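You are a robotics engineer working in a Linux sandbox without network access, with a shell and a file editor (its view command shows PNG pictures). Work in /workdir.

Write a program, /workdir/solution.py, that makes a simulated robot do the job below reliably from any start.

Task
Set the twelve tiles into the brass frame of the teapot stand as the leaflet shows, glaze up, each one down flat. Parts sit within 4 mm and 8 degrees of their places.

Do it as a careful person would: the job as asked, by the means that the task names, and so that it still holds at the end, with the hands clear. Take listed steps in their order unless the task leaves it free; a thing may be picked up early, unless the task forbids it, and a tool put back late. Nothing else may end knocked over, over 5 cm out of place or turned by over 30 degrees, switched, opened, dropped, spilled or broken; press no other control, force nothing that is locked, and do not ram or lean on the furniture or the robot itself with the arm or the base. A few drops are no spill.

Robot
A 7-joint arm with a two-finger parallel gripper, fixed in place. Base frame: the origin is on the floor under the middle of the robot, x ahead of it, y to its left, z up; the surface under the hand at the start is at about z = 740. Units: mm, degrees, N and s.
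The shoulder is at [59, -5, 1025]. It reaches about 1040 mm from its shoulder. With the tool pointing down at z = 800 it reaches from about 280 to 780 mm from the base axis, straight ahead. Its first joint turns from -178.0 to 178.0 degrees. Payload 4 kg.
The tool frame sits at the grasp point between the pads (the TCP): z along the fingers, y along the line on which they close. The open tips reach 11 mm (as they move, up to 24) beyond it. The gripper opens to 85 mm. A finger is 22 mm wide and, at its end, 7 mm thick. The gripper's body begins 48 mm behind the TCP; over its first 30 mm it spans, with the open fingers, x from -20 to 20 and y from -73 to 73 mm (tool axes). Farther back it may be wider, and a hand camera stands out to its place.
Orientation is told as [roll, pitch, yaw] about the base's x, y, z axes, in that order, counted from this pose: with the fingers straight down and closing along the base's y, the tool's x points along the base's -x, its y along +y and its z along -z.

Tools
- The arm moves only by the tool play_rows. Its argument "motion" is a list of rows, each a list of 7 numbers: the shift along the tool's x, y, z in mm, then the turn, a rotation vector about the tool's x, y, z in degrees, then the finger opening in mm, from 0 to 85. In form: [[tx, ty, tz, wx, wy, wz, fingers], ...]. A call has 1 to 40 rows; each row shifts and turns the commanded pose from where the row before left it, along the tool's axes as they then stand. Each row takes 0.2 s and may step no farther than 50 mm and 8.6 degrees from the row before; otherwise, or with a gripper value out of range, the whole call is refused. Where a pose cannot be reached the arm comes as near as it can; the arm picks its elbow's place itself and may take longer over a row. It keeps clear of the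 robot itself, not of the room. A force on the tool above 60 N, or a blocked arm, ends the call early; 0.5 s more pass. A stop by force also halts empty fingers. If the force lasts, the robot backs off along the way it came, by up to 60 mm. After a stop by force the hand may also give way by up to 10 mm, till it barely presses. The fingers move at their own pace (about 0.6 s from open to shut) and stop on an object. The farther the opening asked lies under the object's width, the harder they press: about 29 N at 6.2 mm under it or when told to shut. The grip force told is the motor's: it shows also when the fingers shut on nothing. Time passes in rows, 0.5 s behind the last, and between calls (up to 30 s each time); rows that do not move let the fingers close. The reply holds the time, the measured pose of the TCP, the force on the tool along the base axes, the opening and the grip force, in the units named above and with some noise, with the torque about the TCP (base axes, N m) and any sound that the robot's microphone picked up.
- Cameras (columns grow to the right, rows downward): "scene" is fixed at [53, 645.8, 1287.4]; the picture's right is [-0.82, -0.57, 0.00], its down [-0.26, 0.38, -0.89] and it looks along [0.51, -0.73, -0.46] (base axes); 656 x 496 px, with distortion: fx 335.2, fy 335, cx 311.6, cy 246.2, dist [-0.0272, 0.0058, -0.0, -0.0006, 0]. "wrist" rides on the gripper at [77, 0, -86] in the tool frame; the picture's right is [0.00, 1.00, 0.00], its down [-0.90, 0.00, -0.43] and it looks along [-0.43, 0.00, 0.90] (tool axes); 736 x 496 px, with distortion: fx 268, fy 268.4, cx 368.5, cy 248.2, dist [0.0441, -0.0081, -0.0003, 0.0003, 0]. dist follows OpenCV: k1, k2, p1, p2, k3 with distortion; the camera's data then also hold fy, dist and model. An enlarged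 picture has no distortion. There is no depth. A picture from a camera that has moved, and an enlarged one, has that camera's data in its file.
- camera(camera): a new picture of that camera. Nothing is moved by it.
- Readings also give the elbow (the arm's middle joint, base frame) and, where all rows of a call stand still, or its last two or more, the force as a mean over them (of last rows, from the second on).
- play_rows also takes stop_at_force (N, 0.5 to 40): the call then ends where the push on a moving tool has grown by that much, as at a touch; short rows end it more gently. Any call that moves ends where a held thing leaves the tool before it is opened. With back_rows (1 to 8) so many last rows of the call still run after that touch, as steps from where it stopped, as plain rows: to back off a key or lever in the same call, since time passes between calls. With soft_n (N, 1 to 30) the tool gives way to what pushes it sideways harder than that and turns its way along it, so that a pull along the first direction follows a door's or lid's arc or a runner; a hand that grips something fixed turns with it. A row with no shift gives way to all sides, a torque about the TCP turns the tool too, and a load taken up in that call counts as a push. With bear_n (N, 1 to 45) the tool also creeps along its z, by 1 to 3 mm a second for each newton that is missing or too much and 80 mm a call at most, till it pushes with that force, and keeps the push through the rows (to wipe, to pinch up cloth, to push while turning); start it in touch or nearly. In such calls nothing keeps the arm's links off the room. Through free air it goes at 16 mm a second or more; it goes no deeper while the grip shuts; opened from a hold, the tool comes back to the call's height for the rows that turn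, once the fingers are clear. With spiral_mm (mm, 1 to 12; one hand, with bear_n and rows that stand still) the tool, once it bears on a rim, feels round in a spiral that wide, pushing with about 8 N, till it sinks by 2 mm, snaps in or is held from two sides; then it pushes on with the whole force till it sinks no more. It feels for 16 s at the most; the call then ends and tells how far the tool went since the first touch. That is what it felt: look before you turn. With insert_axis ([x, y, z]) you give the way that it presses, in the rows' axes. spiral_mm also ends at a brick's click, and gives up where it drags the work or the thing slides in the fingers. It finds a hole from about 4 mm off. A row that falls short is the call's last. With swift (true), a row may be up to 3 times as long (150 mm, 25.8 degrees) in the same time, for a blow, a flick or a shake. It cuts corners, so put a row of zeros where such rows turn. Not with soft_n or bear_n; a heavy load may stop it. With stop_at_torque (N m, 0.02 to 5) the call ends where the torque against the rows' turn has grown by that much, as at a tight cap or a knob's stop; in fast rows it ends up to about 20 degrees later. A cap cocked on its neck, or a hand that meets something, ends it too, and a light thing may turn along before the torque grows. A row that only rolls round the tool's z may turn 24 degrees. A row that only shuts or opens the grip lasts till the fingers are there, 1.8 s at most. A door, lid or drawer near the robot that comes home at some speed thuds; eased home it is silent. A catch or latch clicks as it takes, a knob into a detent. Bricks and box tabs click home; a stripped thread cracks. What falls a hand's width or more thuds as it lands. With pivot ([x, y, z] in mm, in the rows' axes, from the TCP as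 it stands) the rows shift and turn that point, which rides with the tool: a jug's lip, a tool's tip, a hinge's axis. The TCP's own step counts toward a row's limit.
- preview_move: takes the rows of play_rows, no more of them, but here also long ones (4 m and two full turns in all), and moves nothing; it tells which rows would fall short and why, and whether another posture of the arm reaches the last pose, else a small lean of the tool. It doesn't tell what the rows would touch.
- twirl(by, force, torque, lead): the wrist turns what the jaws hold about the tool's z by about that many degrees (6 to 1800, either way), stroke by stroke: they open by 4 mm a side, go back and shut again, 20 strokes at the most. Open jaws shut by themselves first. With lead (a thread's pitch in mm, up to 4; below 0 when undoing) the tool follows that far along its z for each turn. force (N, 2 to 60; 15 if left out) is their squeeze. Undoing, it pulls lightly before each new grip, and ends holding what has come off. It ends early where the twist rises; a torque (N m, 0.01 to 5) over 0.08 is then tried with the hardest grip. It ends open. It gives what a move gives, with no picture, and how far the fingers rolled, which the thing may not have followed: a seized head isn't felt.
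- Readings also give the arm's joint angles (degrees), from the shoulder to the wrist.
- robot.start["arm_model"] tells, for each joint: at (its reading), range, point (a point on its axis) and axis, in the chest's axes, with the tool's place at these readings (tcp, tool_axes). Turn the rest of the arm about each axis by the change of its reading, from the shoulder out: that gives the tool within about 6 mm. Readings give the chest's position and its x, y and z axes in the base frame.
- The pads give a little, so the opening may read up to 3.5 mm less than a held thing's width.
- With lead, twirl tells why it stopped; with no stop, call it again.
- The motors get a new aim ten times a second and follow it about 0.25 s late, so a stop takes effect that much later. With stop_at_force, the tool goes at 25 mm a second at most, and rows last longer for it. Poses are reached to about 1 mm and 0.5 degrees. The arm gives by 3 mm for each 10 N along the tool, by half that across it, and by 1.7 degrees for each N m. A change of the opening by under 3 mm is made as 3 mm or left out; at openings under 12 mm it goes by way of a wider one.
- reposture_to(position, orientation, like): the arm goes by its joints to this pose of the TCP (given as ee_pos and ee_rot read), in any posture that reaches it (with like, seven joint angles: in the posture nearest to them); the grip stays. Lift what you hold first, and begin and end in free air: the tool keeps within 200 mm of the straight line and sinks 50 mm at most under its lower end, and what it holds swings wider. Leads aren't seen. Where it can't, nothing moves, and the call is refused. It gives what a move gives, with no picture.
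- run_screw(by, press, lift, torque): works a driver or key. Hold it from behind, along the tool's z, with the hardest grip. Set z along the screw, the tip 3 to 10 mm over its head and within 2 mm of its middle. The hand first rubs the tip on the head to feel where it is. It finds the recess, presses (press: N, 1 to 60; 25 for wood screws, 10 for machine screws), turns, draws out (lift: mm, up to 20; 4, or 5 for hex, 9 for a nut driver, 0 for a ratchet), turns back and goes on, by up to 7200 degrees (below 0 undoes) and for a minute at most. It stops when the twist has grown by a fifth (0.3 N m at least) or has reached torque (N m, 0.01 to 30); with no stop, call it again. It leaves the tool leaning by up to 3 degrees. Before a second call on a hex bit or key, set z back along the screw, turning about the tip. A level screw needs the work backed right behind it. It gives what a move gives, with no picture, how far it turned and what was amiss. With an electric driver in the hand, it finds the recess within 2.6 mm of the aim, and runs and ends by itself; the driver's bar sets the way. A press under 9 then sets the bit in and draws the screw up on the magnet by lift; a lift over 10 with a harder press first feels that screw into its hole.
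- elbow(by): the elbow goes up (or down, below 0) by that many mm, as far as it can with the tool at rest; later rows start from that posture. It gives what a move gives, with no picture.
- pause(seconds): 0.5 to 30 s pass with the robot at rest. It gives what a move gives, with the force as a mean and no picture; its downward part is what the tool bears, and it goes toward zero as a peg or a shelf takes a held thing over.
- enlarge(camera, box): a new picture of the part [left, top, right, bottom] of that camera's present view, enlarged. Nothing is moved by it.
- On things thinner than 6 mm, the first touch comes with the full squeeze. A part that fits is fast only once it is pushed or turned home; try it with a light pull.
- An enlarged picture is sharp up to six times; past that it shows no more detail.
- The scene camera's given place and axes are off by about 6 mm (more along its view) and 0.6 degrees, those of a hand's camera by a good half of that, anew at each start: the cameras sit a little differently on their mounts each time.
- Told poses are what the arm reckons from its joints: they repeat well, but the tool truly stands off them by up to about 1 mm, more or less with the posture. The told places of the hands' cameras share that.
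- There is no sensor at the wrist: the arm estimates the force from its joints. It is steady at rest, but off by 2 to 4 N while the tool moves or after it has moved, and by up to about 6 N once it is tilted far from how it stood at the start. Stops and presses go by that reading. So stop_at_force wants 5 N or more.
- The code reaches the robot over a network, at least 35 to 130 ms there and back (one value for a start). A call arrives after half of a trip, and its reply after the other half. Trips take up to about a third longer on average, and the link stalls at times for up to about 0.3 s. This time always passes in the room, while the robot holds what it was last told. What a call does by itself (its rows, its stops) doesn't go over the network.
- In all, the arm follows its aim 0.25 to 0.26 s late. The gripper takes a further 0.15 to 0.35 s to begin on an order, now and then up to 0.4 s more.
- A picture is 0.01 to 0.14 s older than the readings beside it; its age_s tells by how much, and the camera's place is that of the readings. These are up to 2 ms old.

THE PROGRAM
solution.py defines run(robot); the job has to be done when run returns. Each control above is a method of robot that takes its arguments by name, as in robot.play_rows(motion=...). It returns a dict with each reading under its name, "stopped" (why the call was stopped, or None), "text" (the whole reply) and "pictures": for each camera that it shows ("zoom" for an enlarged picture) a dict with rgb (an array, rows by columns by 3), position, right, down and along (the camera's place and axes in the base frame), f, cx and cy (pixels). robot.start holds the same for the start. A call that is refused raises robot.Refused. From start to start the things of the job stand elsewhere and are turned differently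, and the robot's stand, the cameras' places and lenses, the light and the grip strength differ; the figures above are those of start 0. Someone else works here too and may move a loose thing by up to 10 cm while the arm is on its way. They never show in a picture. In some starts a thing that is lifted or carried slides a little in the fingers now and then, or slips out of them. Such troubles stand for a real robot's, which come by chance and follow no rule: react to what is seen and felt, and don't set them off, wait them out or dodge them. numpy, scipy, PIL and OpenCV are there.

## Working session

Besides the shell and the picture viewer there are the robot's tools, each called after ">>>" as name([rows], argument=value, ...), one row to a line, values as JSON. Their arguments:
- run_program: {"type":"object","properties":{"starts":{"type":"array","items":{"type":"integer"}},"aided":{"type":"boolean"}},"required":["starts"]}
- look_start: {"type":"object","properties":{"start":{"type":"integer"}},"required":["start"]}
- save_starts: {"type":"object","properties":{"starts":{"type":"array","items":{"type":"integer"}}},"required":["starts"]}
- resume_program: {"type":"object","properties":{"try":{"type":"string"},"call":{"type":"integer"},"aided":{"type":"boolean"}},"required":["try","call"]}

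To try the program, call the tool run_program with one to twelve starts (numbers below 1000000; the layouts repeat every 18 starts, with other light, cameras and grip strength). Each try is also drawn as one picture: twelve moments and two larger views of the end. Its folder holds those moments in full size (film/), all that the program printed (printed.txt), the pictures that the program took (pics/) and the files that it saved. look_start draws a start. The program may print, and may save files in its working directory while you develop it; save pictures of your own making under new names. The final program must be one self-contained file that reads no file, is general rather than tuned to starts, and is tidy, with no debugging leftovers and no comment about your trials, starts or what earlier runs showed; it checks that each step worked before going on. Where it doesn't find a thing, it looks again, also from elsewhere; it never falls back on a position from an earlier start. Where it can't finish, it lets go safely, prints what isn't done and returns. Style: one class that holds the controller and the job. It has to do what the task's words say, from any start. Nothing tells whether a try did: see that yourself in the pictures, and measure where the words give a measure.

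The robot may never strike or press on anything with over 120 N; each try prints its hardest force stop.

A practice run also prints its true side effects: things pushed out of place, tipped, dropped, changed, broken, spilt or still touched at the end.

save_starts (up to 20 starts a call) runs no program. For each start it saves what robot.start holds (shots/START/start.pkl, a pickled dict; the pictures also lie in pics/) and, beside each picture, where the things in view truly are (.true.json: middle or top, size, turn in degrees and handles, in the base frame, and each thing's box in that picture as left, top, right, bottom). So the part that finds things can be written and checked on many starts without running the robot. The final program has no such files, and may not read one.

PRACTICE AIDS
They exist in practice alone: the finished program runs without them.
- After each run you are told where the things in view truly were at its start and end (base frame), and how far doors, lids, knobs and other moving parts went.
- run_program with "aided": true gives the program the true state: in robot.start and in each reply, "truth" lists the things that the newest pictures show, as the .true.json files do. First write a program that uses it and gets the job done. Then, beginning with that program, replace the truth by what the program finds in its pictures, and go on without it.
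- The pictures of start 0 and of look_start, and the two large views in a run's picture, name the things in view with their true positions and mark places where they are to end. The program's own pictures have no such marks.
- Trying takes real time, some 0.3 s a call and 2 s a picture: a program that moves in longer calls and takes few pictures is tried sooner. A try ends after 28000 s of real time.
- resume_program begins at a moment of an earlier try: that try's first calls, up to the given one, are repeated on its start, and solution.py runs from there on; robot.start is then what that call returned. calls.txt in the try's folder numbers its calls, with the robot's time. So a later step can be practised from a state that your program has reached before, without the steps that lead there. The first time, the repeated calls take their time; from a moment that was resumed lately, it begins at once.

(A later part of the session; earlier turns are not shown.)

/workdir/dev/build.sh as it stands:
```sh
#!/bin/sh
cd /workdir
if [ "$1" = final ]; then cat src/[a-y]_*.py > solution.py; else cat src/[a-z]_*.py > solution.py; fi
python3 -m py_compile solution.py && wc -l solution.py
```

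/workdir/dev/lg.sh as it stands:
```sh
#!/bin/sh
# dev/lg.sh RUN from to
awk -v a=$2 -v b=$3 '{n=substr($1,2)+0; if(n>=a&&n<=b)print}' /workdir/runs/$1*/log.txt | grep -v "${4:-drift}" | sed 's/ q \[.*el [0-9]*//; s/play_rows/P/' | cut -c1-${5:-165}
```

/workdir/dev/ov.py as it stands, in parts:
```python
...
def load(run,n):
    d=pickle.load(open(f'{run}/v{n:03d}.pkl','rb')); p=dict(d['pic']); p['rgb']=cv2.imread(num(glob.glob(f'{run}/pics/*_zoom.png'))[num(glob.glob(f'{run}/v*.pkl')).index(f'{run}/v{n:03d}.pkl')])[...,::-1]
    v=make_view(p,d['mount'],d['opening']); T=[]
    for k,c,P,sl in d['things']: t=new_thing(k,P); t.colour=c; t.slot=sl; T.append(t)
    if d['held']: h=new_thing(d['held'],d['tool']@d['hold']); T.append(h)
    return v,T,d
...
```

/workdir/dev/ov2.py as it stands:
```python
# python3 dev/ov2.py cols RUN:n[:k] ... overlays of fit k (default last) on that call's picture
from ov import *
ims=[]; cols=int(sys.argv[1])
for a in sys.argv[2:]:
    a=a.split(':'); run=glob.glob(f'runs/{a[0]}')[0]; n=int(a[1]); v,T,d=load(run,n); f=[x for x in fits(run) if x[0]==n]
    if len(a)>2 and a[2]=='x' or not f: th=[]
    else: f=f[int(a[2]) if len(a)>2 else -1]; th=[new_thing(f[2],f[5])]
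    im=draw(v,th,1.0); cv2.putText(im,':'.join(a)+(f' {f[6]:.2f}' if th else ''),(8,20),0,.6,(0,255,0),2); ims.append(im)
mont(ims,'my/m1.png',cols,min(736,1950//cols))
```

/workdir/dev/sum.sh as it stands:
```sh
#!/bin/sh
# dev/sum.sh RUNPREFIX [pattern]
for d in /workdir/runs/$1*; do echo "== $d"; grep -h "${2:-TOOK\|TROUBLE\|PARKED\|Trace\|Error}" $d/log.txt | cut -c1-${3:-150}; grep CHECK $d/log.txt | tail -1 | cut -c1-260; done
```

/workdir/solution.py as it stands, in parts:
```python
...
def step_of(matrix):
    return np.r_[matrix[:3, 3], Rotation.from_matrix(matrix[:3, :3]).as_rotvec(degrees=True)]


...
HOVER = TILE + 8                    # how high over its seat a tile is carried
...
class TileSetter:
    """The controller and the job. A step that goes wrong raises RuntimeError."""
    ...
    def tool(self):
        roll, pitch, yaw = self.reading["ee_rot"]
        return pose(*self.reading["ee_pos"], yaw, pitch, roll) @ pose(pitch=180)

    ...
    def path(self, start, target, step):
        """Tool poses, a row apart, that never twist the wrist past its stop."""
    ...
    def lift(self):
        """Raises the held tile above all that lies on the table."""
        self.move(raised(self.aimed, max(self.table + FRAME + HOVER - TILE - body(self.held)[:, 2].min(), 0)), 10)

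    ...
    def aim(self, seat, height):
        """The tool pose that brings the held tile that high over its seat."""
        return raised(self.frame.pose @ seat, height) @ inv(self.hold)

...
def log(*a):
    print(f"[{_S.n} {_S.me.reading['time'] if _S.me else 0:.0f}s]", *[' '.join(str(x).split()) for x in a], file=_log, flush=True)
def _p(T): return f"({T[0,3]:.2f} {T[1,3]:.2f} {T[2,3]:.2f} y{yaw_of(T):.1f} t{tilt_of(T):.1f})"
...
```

>>> run_program(starts=[29,30,31,33,34,35,36,38,41,43,50,57])

```text
start 29: the program ran to its end; ended at 599 s after 368 calls; force stops 0; side effects: none; picture: runs/018_start29/film.png
truly, at the start (base frame, mm): brass tile frame middle [626.0, 52.0, 752.0], turned 163.0 degrees; black corner tile middle [853.0, -293.0, 747.0], turned 86.0 degrees; teal edge tile middle [657.0, -242.0, 751.0], turned 82.0 degrees; blue star tile middle [578.0, -249.0, 751.0], turned 86.0 degrees; black corner tile middle [738.0, 255.0, 751.0], turned 93.0 degrees; teal edge tile middle [672.0, 248.0, 751.0], turned 84.0 degrees; white star tile middle [594.0, 236.0, 751.0], turned 86.0 degrees; black corner tile middle [715.0, -135.0, 751.0], turned 100.0 degrees; teal edge tile middle [651.0, -141.0, 751.0], turned 101.0 degrees; yellow star tile middle [572.0, -143.0, 751.0], turned 105.0 degrees; black corner tile middle [764.0, 439.0, 747.0], turned -172.0 degrees; teal edge tile middle [661.0, 350.0, 751.0], turned 97.0 degrees; red star tile middle [583.0, 342.0, 751.0], turned 88.0 degrees; grey tile tray middle [641.0, -193.0, 745.0], turned 93.0 degrees; tile leaflet middle [372.0, 40.0, 873.0], turned 90.0 degrees
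truly, at the end (base frame, mm): brass tile frame middle [626.0, 52.0, 752.0], turned 163.0 degrees; black corner tile middle [656.0, -8.0, 756.0], turned 73.0 degrees; teal edge tile middle [639.0, 98.0, 756.0], turned 163.0 degrees; blue star tile middle [645.0, 14.0, 756.0], turned 118.0 degrees; black corner tile middle [566.0, 21.0, 756.0], turned -17.0 degrees; teal edge tile middle [611.0, 7.0, 756.0], turned -17.0 degrees; white star tile middle [663.0, 73.0, 756.0], turned 73.0 degrees; black corner tile middle [685.0, 84.0, 756.0], turned 163.0 degrees; teal edge tile middle [672.0, 38.0, 756.0], turned 73.0 degrees; yellow star tile middle [606.0, 92.0, 756.0], turned 118.0 degrees; black corner tile middle [593.0, 112.0, 756.0], turned -107.0 degrees; teal edge tile middle [580.0, 67.0, 756.0], turned -107.0 degrees; red star tile middle [587.0, 31.0, 756.0], turned 73.0 degrees; tile leaflet middle [372.0, 40.0, 873.0], turned 90.0 degrees; grey tile tray middle [641.0, -193.0, 745.0], turned 93.0 degrees; brown tile tray middle [654.0, 296.0, 745.0], turned 96.0 degrees
Looking again: the black corner is not where it was.
All twelve tiles are set.
calls 368 robot 599s real 837s

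start 30: the program ran to its end; ended at 544 s after 322 calls; force stops 0; side effects: none; picture: runs/018_start30/film.png
truly, at the start (base frame, mm): brass tile frame middle [606.0, 109.0, 752.0], turned 164.0 degrees; black corner tile middle [732.0, -230.0, 751.0], turned 133.0 degrees; teal edge tile middle [661.0, -199.0, 751.0], turned 82.0 degrees; blue star tile middle [582.0, -206.0, 751.0], turned 85.0 degrees; black corner tile middle [720.0, 303.0, 751.0], turned 90.0 degrees; teal edge tile middle [653.0, 299.0, 751.0], turned 81.0 degrees; white star tile middle [575.0, 291.0, 751.0], turned 84.0 degrees; black corner tile middle [720.0, -93.0, 751.0], turned 100.0 degrees; teal edge tile middle [656.0, -99.0, 751.0], turned 101.0 degrees; yellow star tile middle [577.0, -100.0, 751.0], turned 104.0 degrees; black corner tile middle [732.0, 438.0, 751.0], turned 174.0 degrees; teal edge tile middle [647.0, 401.0, 751.0], turned 94.0 degrees; red star tile middle [569.0, 397.0, 751.0], turned 85.0 degrees; grey tile tray middle [646.0, -150.0, 745.0], turned 93.0 degrees; tile leaflet middle [378.0, 121.0, 873.0], turned 92.0 degrees
truly, at the end (base frame, mm): brass tile frame middle [606.0, 109.0, 752.0], turned 164.0 degrees; black corner tile middle [639.0, 50.0, 756.0], turned 74.0 degrees; teal edge tile middle [618.0, 154.0, 756.0], turned 164.0 degrees; blue star tile middle [628.0, 71.0, 756.0], turned 120.0 degrees; black corner tile middle [547.0, 76.0, 756.0], turned -17.0 degrees; teal edge tile middle [593.0, 63.0, 756.0], turned -16.0 degrees; white star tile middle [646.0, 131.0, 756.0], turned 75.0 degrees; black corner tile middle [665.0, 142.0, 756.0], turned 164.0 degrees; teal edge tile middle [652.0, 96.0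, 756.0], turned 74.0 degrees; yellow star tile middle [583.0, 148.0, 756.0], turned 119.0 degrees; black corner tile middle [572.0, 167.0, 756.0], turned -106.0 degrees; teal edge tile middle [560.0, 122.0, 756.0], turned -106.0 degrees; red star tile middle [566.0, 86.0, 756.0], turned 72.0 degrees; tile leaflet middle [378.0, 121.0, 873.0], turned 92.0 degrees; brown tile tray middle [637.0, 348.0, 745.0], turned 93.0 degrees; grey tile tray middle [646.0, -150.0, 745.0], turned 93.0 degrees
Looking again: the fingers did not close on the black corner.
All twelve tiles are set.
calls 322 robot 544s real 803s

start 31: the program ran to its end; ended at 576 s after 338 calls; force stops 0; side effects: none; picture: runs/018_start31/film.png
truly, at the start (base frame, mm): brass tile frame middle [689.0, 174.0, 752.0], turned 91.0 degrees; black corner tile middle [752.0, -119.0, 751.0], turned -146.0 degrees; teal edge tile middle [663.0, -135.0, 751.0], turned 79.0 degrees; blue star tile middle [584.0, -138.0, 751.0], turned 83.0 degrees; black corner tile middle [728.0, 352.0, 751.0], turned 91.0 degrees; teal edge tile middle [662.0, 347.0, 751.0], turned 82.0 degrees; white star tile middle [583.0, 339.0, 751.0], turned 84.0 degrees; black corner tile middle [727.0, -31.0, 751.0], turned 97.0 degrees; teal edge tile middle [663.0, -35.0, 751.0], turned 98.0 degrees; yellow star tile middle [584.0, -32.0, 751.0], turned 102.0 degrees; black corner tile middle [744.0, 498.0, 751.0], turned -178.0 degrees; teal edge tile middle [655.0, 450.0, 751.0], turned 95.0 degrees; red star tile middle [576.0, 445.0, 751.0], turned 86.0 degrees; grey tile tray middle [650.0, -85.0, 745.0], turned 90.0 degrees; tile leaflet middle [375.0, 142.0, 873.0], turned 88.0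 degrees
truly, at the end (base frame, mm): brass tile frame middle [689.0, 174.0, 752.0], turned 91.0 degrees; black corner tile middle [642.0, 126.0, 756.0], turned -1.0 degrees; teal edge tile middle [689.0, 222.0, 756.0], turned -179.0 degrees; blue star tile middle [720.0, 143.0, 756.0], turned 138.0 degrees; black corner tile middle [735.0, 221.0, 756.0], turned -179.0 degrees; teal edge tile middle [690.0, 126.0, 756.0], turned 0.0 degrees; white star tile middle [719.0, 205.0, 756.0], turned 91.0 degrees; black corner tile middle [737.0, 128.0, 756.0], turned 90.0 degrees; teal edge tile middle [737.0, 174.0, 756.0], turned 91.0 degrees; yellow star tile middle [656.0, 204.0, 756.0], turned 137.0 degrees; black corner tile middle [640.0, 221.0, 756.0], turned -89.0 degrees; teal edge tile middle [642.0, 173.0, 756.0], turned -89.0 degrees; red star tile middle [659.0, 143.0, 756.0], turned 90.0 degrees; brown tile tray middle [646.0, 396.0, 745.0], turned 94.0 degrees; grey tile tray middle [650.0, -85.0, 745.0], turned 90.0 degrees; tile leaflet middle [375.0, 142.0, 873.0], turned 88.0 degrees
Looking again: the black corner is not where it was.
All twelve tiles are set.
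calls 338 robot 576s real 838s

start 33: the program ran to its end; ended at 435 s after 280 calls; force stops 0; side effects: none; picture: runs/018_start33/film.png
truly, at the start (base frame, mm): brass tile frame middle [615.0, 101.0, 752.0], turned -23.0 degrees; black corner tile middle [749.0, -183.0, 751.0], turned -153.0 degrees; teal edge tile middle [663.0, -208.0, 751.0], turned 79.0 degrees; blue star tile middle [584.0, -210.0, 751.0], turned 82.0 degrees; black corner tile middle [740.0, 301.0, 751.0], turned 79.0 degrees; teal edge tile middle [674.0, 310.0, 751.0], turned 70.0 degrees; white star tile middle [595.0, 318.0, 751.0], turned 73.0 degrees; black corner tile middle [727.0, -104.0, 751.0], turned 97.0 degrees; teal edge tile middle [663.0, -107.0, 751.0], turned 98.0 degrees; yellow star tile middle [584.0, -104.0, 751.0], turned 101.0 degrees; black corner tile middle [766.0, 364.0, 751.0], turned -168.0 degrees; teal edge tile middle [688.0, 412.0, 751.0], turned 83.0 degrees; red star tile middle [610.0, 423.0, 751.0], turned 74.0 degrees; tile leaflet middle [374.0, 84.0, 873.0], turned 87.0 degrees; grey tile tray middle [650.0, -158.0, 745.0], turned 90.0 degrees
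truly, at the end (base frame, mm): brass tile frame middle [615.0, 101.0, 752.0], turned -23.0 degrees; black corner tile middle [590.0, 164.0, 756.0], turned -113.0 degrees; teal edge tile middle [633.0, 145.0, 756.0], turned 157.0 degrees; blue star tile middle [631.0, 60.0, 756.0], turned 114.0 degrees; black corner tile middle [640.0, 39.0, 756.0], turned 67.0 degrees; teal edge tile middle [596.0, 57.0, 756.0], turned -23.0 degrees; white star tile middle [655.0, 118.0, 756.0], turned 21.0 degrees; black corner tile middle [678.0, 126.0, 756.0], turned 157.0 degrees; teal edge tile middle [659.0, 82.0, 756.0], turned 67.0 degrees; yellow star tile middle [598.0, 142.0, 756.0], turned 109.0 degrees; black corner tile middle [553.0, 76.0, 756.0], turned -20.0 degrees; teal edge tile middle [572.0, 119.0, 756.0], turned -113.0 degrees; red star tile middle [575.0, 85.0, 756.0], turned 22.0 degrees; tile leaflet middle [374.0, 84.0, 873.0], turned 87.0 degrees; grey tile tray middle [650.0, -158.0, 745.0], turned 90.0 degrees; brown tile tray middle [668.0, 361.0, 745.0], turned 82.0 degrees
All twelve tiles are set.
calls 280 robot 435s real 609s

start 34: the program ran to its end; ended at 456 s after 296 calls; force stops 0; side effects: none; picture: runs/018_start34/film.png
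truly, at the start (base frame, mm): brass tile frame middle [628.0, 49.0, 752.0], turned -8.0 degrees; black corner tile middle [700.0, -354.0, 747.0], turned -175.0 degrees; teal edge tile middle [663.0, -235.0, 751.0], turned 79.0 degrees; blue star tile middle [584.0, -238.0, 751.0], turned 83.0 degrees; black corner tile middle [720.0, 250.0, 751.0], turned 84.0 degrees; teal edge tile middle [653.0, 253.0, 751.0], turned 75.0 degrees; white star tile middle [574.0, 255.0, 751.0], turned 77.0 degrees; black corner tile middle [727.0, -131.0, 751.0], turned 97.0 degrees; teal edge tile middle [663.0, -135.0, 751.0], turned 98.0 degrees; yellow star tile middle [584.0, -132.0, 751.0], turned 102.0 degrees; black corner tile middle [725.0, 371.0, 751.0], turned 144.0 degrees; teal edge tile middle [659.0, 356.0, 751.0], turned 88.0 degrees; red star tile middle [580.0, 360.0, 751.0], turned 79.0 degrees; grey tile tray middle [650.0, -185.0, 745.0], turned 90.0 degrees; tile leaflet middle [375.0, 21.0, 873.0], turned 91.0 degrees
truly, at the end (base frame, mm): brass tile frame middle [628.0, 49.0, 752.0], turned -8.0 degrees; black corner tile middle [587.0, 103.0, 756.0], turned -99.0 degrees; teal edge tile middle [622.0, 2.0, 756.0], turned -9.0 degrees; blue star tile middle [654.0, 14.0, 756.0], turned 127.0 degrees; black corner tile middle [669.0, -5.0, 756.0], turned 82.0 degrees; teal edge tile middle [635.0, 95.0, 756.0], turned 172.0 degrees; white star tile middle [664.0, 75.0, 756.0], turned 83.0 degrees; black corner tile middle [683.0, 90.0, 756.0], turned 172.0 degrees; teal edge tile middle [676.0, 42.0, 756.0], turned 82.0 degrees; yellow star tile middle [601.0, 83.0, 756.0], turned 129.0 degrees; black corner tile middle [574.0, 9.0, 756.0],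 turned -8.0 degrees; teal edge tile middle [581.0, 55.0, 756.0], turned -97.0 degrees; red star tile middle [593.0, 22.0, 756.0], turned 36.0 degrees; tile leaflet middle [375.0, 21.0, 873.0], turned 91.0 degrees; grey tile tray middle [650.0, -185.0, 745.0], turned 90.0 degrees; brown tile tray middle [643.0, 304.0, 745.0], turned 87.0 degrees
All twelve tiles are set.
calls 296 robot 456s real 656s

start 35: the program ran to its end; ended at 475 s after 310 calls; force stops 0; side effects: none; picture: runs/018_start35/film.png
truly, at the start (base frame, mm): brass tile frame middle [645.0, 9.0, 752.0], turned -84.0 degrees; black corner tile middle [532.0, 356.0, 751.0], turned 72.0 degrees; teal edge tile middle [597.0, 307.0, 751.0], turned -103.0 degrees; blue star tile middle [676.0, 308.0, 751.0], turned -99.0 degrees; black corner tile middle [531.0, -203.0, 751.0], turned -90.0 degrees; teal edge tile middle [597.0, -199.0, 751.0], turned -100.0 degrees; white star tile middle [676.0, -193.0, 751.0], turned -97.0 degrees; black corner tile middle [530.0, 205.0, 751.0], turned -84.0 degrees; teal edge tile middle [594.0, 207.0, 751.0], turned -83.0 degrees; yellow star tile middle [673.0, 202.0, 751.0], turned -80.0 degrees; black corner tile middle [436.0, -393.0, 747.0], turned 121.0 degrees; teal edge tile middle [602.0, -302.0, 751.0], turned -86.0 degrees; red star tile middle [681.0, -299.0, 751.0], turned -95.0 degrees; grey tile tray middle [608.0, 257.0, 745.0], turned -91.0 degrees
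truly, at the end (base frame, mm): brass tile frame middle [645.0, 9.0, 752.0], turned -84.0 degrees; black corner tile middle [688.0, 62.0, 756.0], turned -175.0 degrees; teal edge tile middle [640.0, 57.0, 756.0], turned -174.0 degrees; blue star tile middle [612.0, 37.0, 756.0], turned -129.0 degrees; black corner tile middle [593.0, 52.0, 756.0], turned -84.0 degrees; teal edge tile middle [650.0, -38.0, 756.0], turned 6.0 degrees; white star tile middle [619.0, -26.0, 756.0], turned -84.0 degrees; black corner tile middle [603.0, -43.0, 756.0], turned 5.0 degrees; teal edge tile middle [693.0, 14.0, 756.0], turned 96.0 degrees; yellow star tile middle [680.0, -19.0, 756.0], turned -134.0 degrees; black corner tile middle [698.0, -34.0, 756.0], turned 96.0 degrees; teal edge tile middle [598.0, 5.0, 756.0], turned -84.0 degrees; red star tile middle [672.0, 44.0, 756.0], turned -84.0 degrees; tile leaflet middle [870.0, -2.0, 873.0], turned -87.0 degrees; grey tile tray middle [608.0, 257.0, 745.0], turned -91.0 degrees; brown tile tray middle [612.0, -248.0, 745.0], turned -88.0 degrees
All twelve tiles are set.
calls 310 robot 475s real 702s

start 36: the program ran to its end; ended at 462 s after 293 calls; force stops 0; side effects: none; picture: runs/018_start36/film.png
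truly, at the start (base frame, mm): brass tile frame middle [583.0, -26.0, 752.0], turned -91.0 degrees; black corner tile middle [506.0, 265.0, 751.0], turned -73.0 degrees; teal edge tile middle [589.0, 293.0, 751.0], turned -101.0 degrees; blue star tile middle [668.0, 296.0, 751.0], turned -97.0 degrees; black corner tile middle [535.0, -206.0, 751.0], turned -97.0 degrees; teal edge tile middle [601.0, -210.0, 751.0], turned -107.0 degrees; white star tile middle [680.0, -213.0, 751.0], turned -104.0 degrees; black corner tile middle [526.0, 188.0, 751.0], turned -82.0 degrees; teal edge tile middle [590.0, 192.0, 751.0], turned -81.0 degrees; yellow star tile middle [669.0, 190.0, 751.0], turned -78.0 degrees; black corner tile middle [544.0, -301.0, 751.0], turned 41.0 degrees; teal edge tile middle [594.0, -313.0, 751.0], turned -93.0 degrees; red star tile middle [672.0, -319.0, 751.0], turned -102.0 degrees; grey tile tray middle [602.0, 243.0, 745.0], turned -89.0 degrees
truly, at the end (base frame, mm): brass tile frame middle [583.0, -26.0, 752.0], turned -91.0 degrees; black corner tile middle [534.0, -72.0, 756.0], turned -2.0 degrees; teal edge tile middle [584.0, 22.0, 756.0], turned 179.0 degrees; blue star tile middle [554.0, 6.0, 756.0], turned -91.0 degrees; black corner tile middle [631.0, -75.0, 756.0], turned 89.0 degrees; teal edge tile middle [583.0, -74.0, 756.0], turned -1.0 degrees; white star tile middle [550.0, -56.0, 756.0], turned -93.0 degrees; black corner tile middle [537.0, 22.0, 756.0], turned -91.0 degrees; teal edge tile middle [631.0, -27.0, 756.0], turned 89.0 degrees; yellow star tile middle [615.0, -59.0, 756.0], turned -136.0 degrees; black corner tile middle [631.0, 21.0, 756.0], turned 179.0 degrees; teal edge tile middle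 [535.0, -25.0, 756.0], turned -91.0 degrees; red star tile middle [615.0, 4.0, 756.0], turned -46.0 degrees; brown tile tray middle [610.0, -261.0, 745.0], turned -94.0 degrees; grey tile tray middle [602.0, 243.0, 745.0], turned -89.0 degrees; tile leaflet middle [872.0, -15.0, 873.0], turned -87.0 degrees
All twelve tiles are set.
calls 293 robot 462s real 635s

start 38: the program ran to its end; ended at 489 s after 321 calls; force stops 0; side effects: none; picture: runs/018_start38/film.png
truly, at the start (base frame, mm): brass tile frame middle [602.0, 169.0, 752.0], turned 76.0 degrees; black corner tile middle [718.0, -85.0, 751.0], turned 22.0 degrees; teal edge tile middle [663.0, -135.0, 751.0], turned 79.0 degrees; blue star tile middle [584.0, -138.0, 751.0], turned 83.0 degrees; black corner tile middle [742.0, 347.0, 751.0], turned 83.0 degrees; teal edge tile middle [676.0, 351.0, 751.0], turned 74.0 degrees; white star tile middle [597.0, 353.0, 751.0], turned 77.0 degrees; black corner tile middle [727.0, -31.0, 751.0], turned 97.0 degrees; teal edge tile middle [663.0, -35.0, 751.0], turned 98.0 degrees; yellow star tile middle [584.0, -32.0, 751.0], turned 102.0 degrees; black corner tile middle [756.0, 480.0, 751.0], turned -90.0 degrees; teal edge tile middle [682.0, 453.0, 751.0], turned 87.0 degrees; red star tile middle [603.0, 459.0, 751.0], turned 78.0 degrees; grey tile tray middle [650.0, -85.0, 745.0], turned 90.0 degrees; tile leaflet middle [382.0, 164.0, 873.0], turned 91.0 degrees
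truly, at the end (base frame, mm): brass tile frame middle [602.0, 169.0, 752.0], turned 76.0 degrees; black corner tile middle [545.0, 134.0, 756.0], turned -14.0 degrees; teal edge tile middle [613.0, 215.0, 756.0], turned 166.0 degrees; blue star tile middle [623.0, 131.0, 756.0], turned 121.0 degrees; black corner tile middle [635.0, 110.0, 756.0], turned 76.0 degrees; teal edge tile middle [590.0, 122.0, 756.0], turned -14.0 degrees; white star tile middle [639.0, 191.0, 756.0], turned 32.0 degrees; black corner tile middle [660.0, 203.0, 756.0], turned 166.0 degrees; teal edge tile middle [648.0, 157.0, 756.0], turned 76.0 degrees; yellow star tile middle [580.0, 207.0, 756.0], turned 121.0 degrees; black corner tile middle [567.0, 227.0, 756.0], turned -104.0 degrees; teal edge tile middle [555.0, 180.0, 756.0], turned -105.0 degrees; red star tile middle [563.0, 146.0, 756.0], turned 31.0 degrees; tile leaflet middle [382.0, 164.0, 873.0], turned 91.0 degrees; grey tile tray middle [650.0, -85.0, 745.0], turned 90.0 degrees; brown tile tray middle [666.0, 402.0, 745.0], turned 86.0 degrees
All twelve tiles are set.
calls 321 robot 489s real 700s

start 41: the program ran to its end; ended at 465 s after 299 calls; force stops 0; side effects: none; picture: runs/018_start41/film.png
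truly, at the start (base frame, mm): brass tile frame middle [618.0, 161.0, 752.0], turned 96.0 degrees; black corner tile middle [738.0, -140.0, 751.0], turned -113.0 degrees; teal edge tile middle [663.0, -135.0, 751.0], turned 79.0 degrees; blue star tile middle [584.0, -138.0, 751.0], turned 83.0 degrees; black corner tile middle [730.0, 355.0, 751.0], turned 87.0 degrees; teal edge tile middle [663.0, 355.0, 751.0], turned 78.0 degrees; white star tile middle [584.0, 352.0, 751.0], turned 80.0 degrees; black corner tile middle [727.0, -31.0, 751.0], turned 97.0 degrees; teal edge tile middle [663.0, -35.0, 751.0], turned 98.0 degrees; yellow star tile middle [584.0, -32.0, 751.0], turned 102.0 degrees; black corner tile middle [770.0, 569.0, 747.0], turned -12.0 degrees; teal edge tile middle [663.0, 457.0, 751.0], turned 91.0 degrees; red star tile middle [584.0, 458.0, 751.0], turned 82.0 degrees; tile leaflet middle [389.0, 161.0, 873.0], turned 85.0 degrees; brown tile tray middle [650.0, 405.0, 745.0], turned 90.0 degrees
truly, at the end (base frame, mm): brass tile frame middle [618.0, 161.0, 752.0], turned 96.0 degrees; black corner tile middle [577.0, 109.0, 756.0], turned 7.0 degrees; teal edge tile middle [613.0, 207.0, 756.0], turned -174.0 degrees; blue star tile middle [654.0, 135.0, 756.0], turned 141.0 degrees; black corner tile middle [671.0, 119.0, 756.0], turned 94.0 degrees; teal edge tile middle [624.0, 114.0, 756.0], turned 7.0 degrees; white star tile middle [646.0, 196.0, 756.0], turned 99.0 degrees; black corner tile middle [661.0, 214.0, 756.0], turned -173.0 degrees; teal edge tile middle [666.0, 166.0, 756.0], turned 96.0 degrees; yellow star tile middle [583.0, 188.0, 756.0], turned 143.0 degrees; black corner tile middle [566.0, 203.0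, 756.0], turned -84.0 degrees; teal edge tile middle [571.0, 156.0, 756.0], turned -84.0 degrees; red star tile middle [591.0, 126.0, 756.0], turned 51.0 degrees; tile leaflet middle [389.0, 161.0, 873.0], turned 85.0 degrees; grey tile tray middle [650.0, -85.0, 745.0], turned 90.0 degrees; brown tile tray middle [650.0, 405.0, 745.0], turned 90.0 degrees
All twelve tiles are set.
calls 299 robot 465s real 701s

start 43: the program ran to its end; ended at 446 s after 301 calls; force stops 0; side effects: none; picture: runs/018_start43/film.png
truly, at the start (base frame, mm): brass tile frame middle [670.0, 184.0, 752.0], turned 82.0 degrees; black corner tile middle [730.0, -184.0, 751.0], turned 32.0 degrees; teal edge tile middle [660.0, -143.0, 751.0], turned 78.0 degrees; blue star tile middle [582.0, -144.0, 751.0], turned 82.0 degrees; black corner tile middle [730.0, 355.0, 751.0], turned 87.0 degrees; teal edge tile middle [663.0, 355.0, 751.0], turned 78.0 degrees; white star tile middle [584.0, 352.0, 751.0], turned 80.0 degrees; black corner tile middle [727.0, -40.0, 751.0], turned 96.0 degrees; teal edge tile middle [662.0, -42.0, 751.0], turned 97.0 degrees; yellow star tile middle [584.0, -38.0, 751.0], turned 101.0 degrees; black corner tile middle [795.0, 547.0, 747.0], turned -160.0 degrees; teal edge tile middle [663.0, 457.0, 751.0], turned 91.0 degrees; red star tile middle [584.0, 458.0, 751.0], turned 82.0 degrees; tile leaflet middle [390.0, 97.0, 873.0], turned 91.0 degrees; grey tile tray middle [649.0, -93.0, 745.0], turned 89.0 degrees
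truly, at the end (base frame, mm): brass tile frame middle [670.0, 184.0, 752.0], turned 82.0 degrees; black corner tile middle [617.0, 145.0, 756.0], turned -8.0 degrees; teal edge tile middle [677.0, 232.0, 756.0], turned 172.0 degrees; blue star tile middle [696.0, 148.0, 756.0], turned 128.0 degrees; black corner tile middle [710.0, 130.0, 756.0], turned 81.0 degrees; teal edge tile middle [663.0, 137.0, 756.0], turned -8.0 degrees; white star tile middle [707.0, 211.0, 756.0], turned 81.0 degrees; black corner tile middle [725.0, 225.0, 756.0], turned 171.0 degrees; teal edge tile middle [717.0, 177.0, 756.0], turned 81.0 degrees; yellow star tile middle [645.0, 221.0, 756.0], turned 126.0 degrees; black corner tile middle [630.0, 239.0, 756.0], turned -98.0 degrees; teal edge tile middle [623.0, 191.0, 756.0], turned -98.0 degrees; red star tile middle [636.0, 158.0, 756.0], turned 37.0 degrees; brown tile tray middle [650.0, 405.0, 745.0], turned 90.0 degrees; tile leaflet middle [390.0, 97.0, 873.0], turned 91.0 degrees; grey tile tray middle [649.0, -93.0, 745.0], turned 89.0 degrees
All twelve tiles are set.
calls 301 robot 446s real 638s

start 50: the program ran to its end; ended at 469 s after 316 calls; force stops 0; side effects: none; picture: runs/018_start50/film.png
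truly, at the start (base frame, mm): brass tile frame middle [623.0, 104.0, 752.0], turned 75.0 degrees; black corner tile middle [831.0, -154.0, 747.0], turned -144.0 degrees; teal edge tile middle [650.0, -205.0, 751.0], turned 74.0 degrees; blue star tile middle [571.0, -201.0, 751.0], turned 77.0 degrees; black corner tile middle [730.0, 305.0, 751.0], turned 87.0 degrees; teal edge tile middle [663.0, 305.0, 751.0], turned 78.0 degrees; white star tile middle [584.0, 302.0, 751.0], turned 80.0 degrees; black corner tile middle [723.0, -108.0, 751.0], turned 92.0 degrees; teal edge tile middle [659.0, -105.0, 751.0], turned 93.0 degrees; yellow star tile middle [581.0, -96.0, 751.0], turned 96.0 degrees; black corner tile middle [803.0, 374.0, 747.0], turned -3.0 degrees; teal edge tile middle [663.0, 407.0, 751.0], turned 91.0 degrees; red star tile middle [584.0, 408.0, 751.0], turned 82.0 degrees; tile leaflet middle [378.0, 72.0, 873.0], turned 88.0 degrees; grey tile tray middle [642.0, -154.0, 745.0], turned 85.0 degrees
truly, at the end (base frame, mm): brass tile frame middle [623.0, 104.0, 752.0], turned 75.0 degrees; black corner tile middle [566.0, 70.0, 756.0], turned -15.0 degrees; teal edge tile middle [635.0, 150.0, 756.0], turned 165.0 degrees; blue star tile middle [647.0, 66.0, 756.0], turned 120.0 degrees; black corner tile middle [658.0, 45.0, 756.0], turned 75.0 degrees; teal edge tile middle [612.0, 58.0, 756.0], turned -15.0 degrees; white star tile middle [661.0, 126.0, 756.0], turned 76.0 degrees; black corner tile middle [682.0, 138.0, 756.0], turned 165.0 degrees; teal edge tile middle [670.0, 92.0, 756.0], turned 75.0 degrees; yellow star tile middle [603.0, 142.0, 756.0], turned 120.0 degrees; black corner tile middle [590.0, 161.0, 756.0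], turned -105.0 degrees; teal edge tile middle [577.0, 116.0, 756.0], turned -105.0 degrees; red star tile middle [587.0, 81.0, 756.0], turned 31.0 degrees; tile leaflet middle [378.0, 72.0, 873.0], turned 88.0 degrees; grey tile tray middle [642.0, -154.0, 745.0], turned 85.0 degrees; brown tile tray middle [650.0, 355.0, 745.0], turned 90.0 degrees
All twelve tiles are set.
calls 316 robot 469s real 672s

start 57: the program ran to its end; ended at 458 s after 295 calls; force stops 0; side effects: none; picture: runs/018_start57/film.png
truly, at the start (base frame, mm): brass tile frame middle [623.0, 167.0, 752.0], turned -66.0 degrees; black corner tile middle [742.0, -241.0, 747.0], turned -6.0 degrees; teal edge tile middle [663.0, -135.0, 751.0], turned 79.0 degrees; blue star tile middle [584.0, -138.0, 751.0], turned 83.0 degrees; black corner tile middle [730.0, 356.0, 751.0], turned 87.0 degrees; teal edge tile middle [663.0, 355.0, 751.0], turned 78.0 degrees; white star tile middle [584.0, 352.0, 751.0], turned 80.0 degrees; black corner tile middle [727.0, -31.0, 751.0], turned 97.0 degrees; teal edge tile middle [663.0, -34.0, 751.0], turned 98.0 degrees; yellow star tile middle [584.0, -32.0, 751.0], turned 102.0 degrees; black corner tile middle [803.0, 453.0, 747.0], turned 93.0 degrees; teal edge tile middle [663.0, 458.0, 751.0], turned 91.0 degrees; red star tile middle [584.0, 458.0, 751.0], turned 82.0 degrees; tile leaflet middle [388.0, 117.0, 873.0], turned 92.0 degrees; brown tile tray middle [650.0, 405.0, 745.0], turned 90.0 degrees
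truly, at the end (base frame, mm): brass tile frame middle [623.0, 167.0, 752.0], turned -66.0 degrees; black corner tile middle [562.0, 192.0, 756.0], turned -66.0 degrees; teal edge tile middle [643.0, 124.0, 756.0], turned 24.0 degrees; blue star tile middle [666.0, 151.0, 756.0], turned 115.0 degrees; black corner tile middle [599.0, 106.0, 756.0], turned 27.0 degrees; teal edge tile middle [605.0, 210.0, 756.0], turned -156.0 degrees; white star tile middle [641.0, 209.0, 756.0], turned 69.0 degrees; black corner tile middle [687.0, 143.0, 756.0], turned 114.0 degrees; teal edge tile middle [667.0, 187.0, 756.0], turned 114.0 degrees; yellow star tile middle [582.0, 184.0, 756.0], turned 114.0 degrees; black corner tile middle [648.0, 231.0, 756.0], turned -156.0 degrees; teal edge tile middle [580.0, 148.0, 756.0], turned -66.0 degrees; red star tile middle [607.0, 126.0, 756.0], turned 27.0 degrees; tile leaflet middle [388.0, 117.0, 873.0], turned 92.0 degrees; grey tile tray middle [650.0, -85.0, 745.0], turned 90.0 degrees; brown tile tray middle [650.0, 405.0, 745.0], turned 90.0 degrees
All twelve tiles are set.
calls 295 robot 458s real 650s
```

```bash
cd /workdir && ls runs/018_start30/film | head -40; n=$(grep -m1 TROUBLE runs/018_start30/log.txt | sed 's/\[\([0-9]*\).*/\1/'); dev/lg.sh 018_start30 $((n-6)) $((n+2)) drift 220; dev/sum.sh 018 "TROUBLE\|NUDGED\|TOUCH.*] 76[5-9]" | grep -v CHECK | grep -B1 "TROUBLE\|NUDGED\|TOUCH"; python3 -c "
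import json;d=json.load(open('shots/3/pics/000_scene.true.json'));print(d.keys());print(d['things'][:2]);print([t['name'] for t in d['things']])"
```

```text
00_0s.png
01_30s.png
02_57s.png
03_81s.png
04_108s.png
05_136s.png
06_174s.png
07_244s.png
08_303s.png
09_357s.png
10_443s.png
11_544s.png
[83 146s] P 19  [717.2, 303.4, 861.7] [0.1, -10.0, -44.4] w 52.9 f [0.6, -0.3, -1.4]   3.5
[84 151s] elbow 0  [716.9, 303.9, 861.8] [0.1, -10.0, -44.4] w 52.9 f [-0.1, 0.7, 1.1]   1.5
[85 153s] P 3  [717.2, 303.5, 810.7] [0.0, -10.0, -44.4] w 52.9 f [-0.5, -0.1, 0.2]   0.9
[86 154s] fit takeL corner 0.98 (718.73 303.13 758.70 y90.7 t0.0) d [ 0.2 -0.35 -0. 0. 0. -0.04] 
[87 154s] P 2  [717.2, 304.2, 790.8] [0.0, -10.0, -44.4] w 52.9 f [0.5, 0.4, 1.3]   1.3
[88 155s] P 7 F [717.4, 304.5, 775.6] [0.0, -10.0, -44.4] w 52.9 f [-0.2, -0.7, 0.6]   1.5
[89 157s] P 3  [717.5, 304.6, 775.9] [0.0, -10.0, -44.4] w 0.0 f [-0.2, -0.6, 0.6]   1.6
[89 159s] TROUBLE in take the fingers did not close on the black corner
[90 159s] P 3  [717.5, 304.5, 775.9] [0.0, -10.0, -44.4] w 8.1 f [-0.2, -0.6, 0.7]   1.2
[91 161s] P 5  [717.9, 304.0, 849.8] [0.0, -10.0, -44.4] w 8.1 f [0.0, 0.8, 0.8]   1.1
== /workdir/runs/018_start29
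[90 159s] TROUBLE in take the black corner is not where it was
== /workdir/runs/018_start30
[89 159s] TROUBLE in take the fingers did not close on the black corner
== /workdir/runs/018_start31
[98 177s] TROUBLE in take the black corner is not where it was
dict_keys(['time_s', 'things'])
[{'name': 'brass tile frame', 'centre': [624.0, 167.0, 752.0], 'size': [150.0, 150.0, 24.0], 'yaw': -66.0, 'tilt': 0, 'foot_top_z': [740.0, 764.0], 'box': [363, 224, 435, 277]}, {'name': 'black corner tile', 'centre': [742.0, -241.0, 747.0], 'size': [29.0, 29.0, 15.0], 'yaw': -6.0, 'tilt': 0, 'foot_top_z': [740.0, 755.0], 'box': [481, 195, 490, 203]}]
['brass tile frame', 'black corner tile', 'teal edge tile', 'blue star tile', 'black corner tile', 'teal edge tile', 'white star tile', 'black corner tile', 'teal edge tile', 'yellow star tile', 'black corner tile', 'teal edge tile', 'red star tile', 'tile leaflet']
```

```bash
cd /workdir && export OMP_NUM_THREADS=1 OPENBLAS_NUM_THREADS=1; dev/lg.sh 018_start30 100 125 "drift\|P " 330 | head; python3 dev/ov2.py 3 018_start30:86 $(for n in $(ls runs/018_start30/v10[3-9].pkl runs/018_start30/v11[0-2].pkl | sed 's/.*v0*\([0-9]*\).pkl/\1/' | head -2); do echo 018_start30:$n:x; done)
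```

```text
[101 184s] P 9  [715.6, 274.3, 891.7] [-0.2, 24.3, -95.1] w 84.7 f [0.7, -0.5, 0.8]   1.7
[102 187s] FALLEN corner [('(686.20 364.92 759.15 y101.7 t1.3)', 0.92), ('(654.41 313.24 759.72 y82.4 t12.5)', 0.71), ('(649.57 283.40 758.94 y170.2 t13.6)', 0.7), ('(751.72 255.00 761.50 y95.8 t32.3)', 0.65), ('(768.92 311.69 757.03 y1.1 t30.3)', 0.62), ('(770.91 290.98 754.31 y-86.0 t24.5)', 0.61), ('(765.82 354.18 753.58 y3.2
[102 187s] fit spot_fallen corner 0.91 (686.15 364.98 758.71 y101.7 t0.0) d [ 0.07 0.04 -0. 0. -0. -0.04] 
[102 187s] fit spot_fallen corner 0.73 (654.38 313.20 758.71 y81.2 t0.0) d [-0.05 0.03 0. 0. 0. -1.11] 
[102 187s] fit spot_fallen corner 0.70 (649.73 283.37 758.71 y171.1 t0.0) d [-0.16 0. 0. 0. -0. 0.91] 
[103 187s] P 12  [518.9, 90.9, 1060.3] [0.1, 25.8, 179.9] w 84.7 f [2.1, 0.7, 0.2]   20.9
[107 218s] P 10  [520.0, -258.3, 1060.9] [0.0, 25.6, 179.9] w 84.7 f [0.7, -1.2, 1.1]   3.9
[111 227s] P 19  [520.4, 439.5, 1058.8] [0.1, 25.6, 180.0] w 84.7 f [-0.3, -0.8, 1.0]   5.0
[112 238s] TILES 12 [('black', '(686.15 364.98 758.71 y101.7 t0.0)', 0.91), ('teal', '(654.46 -98.72 758.72 y101.2 t0.0)', 0.97), ('yellow', '(575.56 -99.21 758.72 y14.4 t0.0)', 0.96), ('blue', '(580.57 -205.21 758.72 y40.2 t0.0)', 0.93), ('teal', '(659.34 -198.38 758.72 y81.6 t0.0)', 0.97), ('white', '(573.11 290.65 758.71 y38.
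[113 238s] P 11  [571.8, 103.4, 818.3] [0.3, 25.2, -168.7] w 84.7 f [1.7, 0.3, 1.1]   4.7
```

View /workdir/my/m1.png

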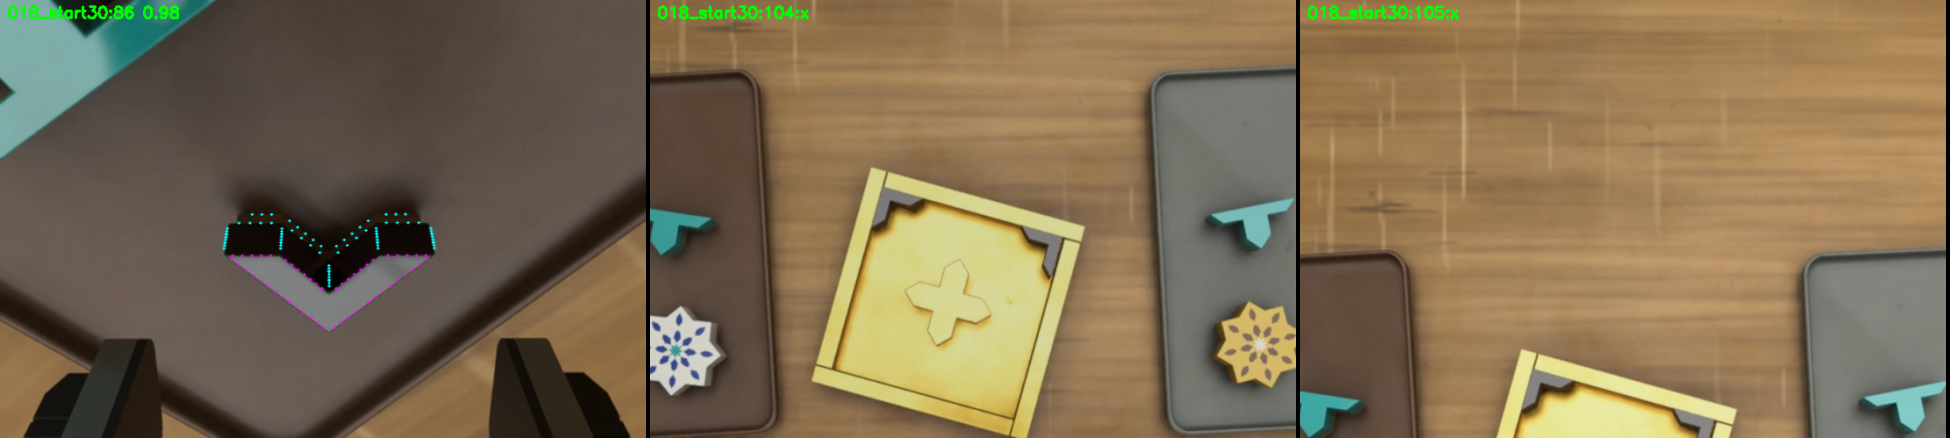

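```bash
cd /workdir && cat > dev/x_slip.py <<'EOF'

_rng = np.random.default_rng()
_X = Record(n=0, at=set(_rng.choice(np.arange(1, 14), 3, replace=False).tolist()))
_insert = TileSetter.insert
def _slip(self, seat, width):
    _X.n += 1
    if _X.n in _X.at:
        self.lift()
        poses = self.path(self.aimed, self.aim(seat, HOVER), 28)
        k = int(np.clip(_rng.uniform(0.0, 1.15) * len(poses), 0, len(poses)))
        rows = [step_of(inv(a) @ b) for a, b in zip([self.aimed, *poses], poses)] + [np.zeros(6)] * 5
        k = max(k - 2, 0)
        w = min(self.reading["grip_width"] + 14, 85)
        self.reading = self.robot.play_rows(motion=[[*map(float, r), 0.0 if i < k else w] for i, r in enumerate(rows[:k + 4])][:40])
        self.aimed, self.opening = self.tool, w
        self.handled = Record(kind=self.held.kind, point=self.tool[:2, 3]); log("EXP slip", self.held.colour, k, len(poses), _p(self.tool)); self.held = None
        raise RuntimeError("EXP slip")
    return _insert(self, seat, width)
TileSetter.insert = _slip
EOF
dev/build.sh && cat dev/x_slip.py >> solution.py
```

```text
1517 solution.py
```

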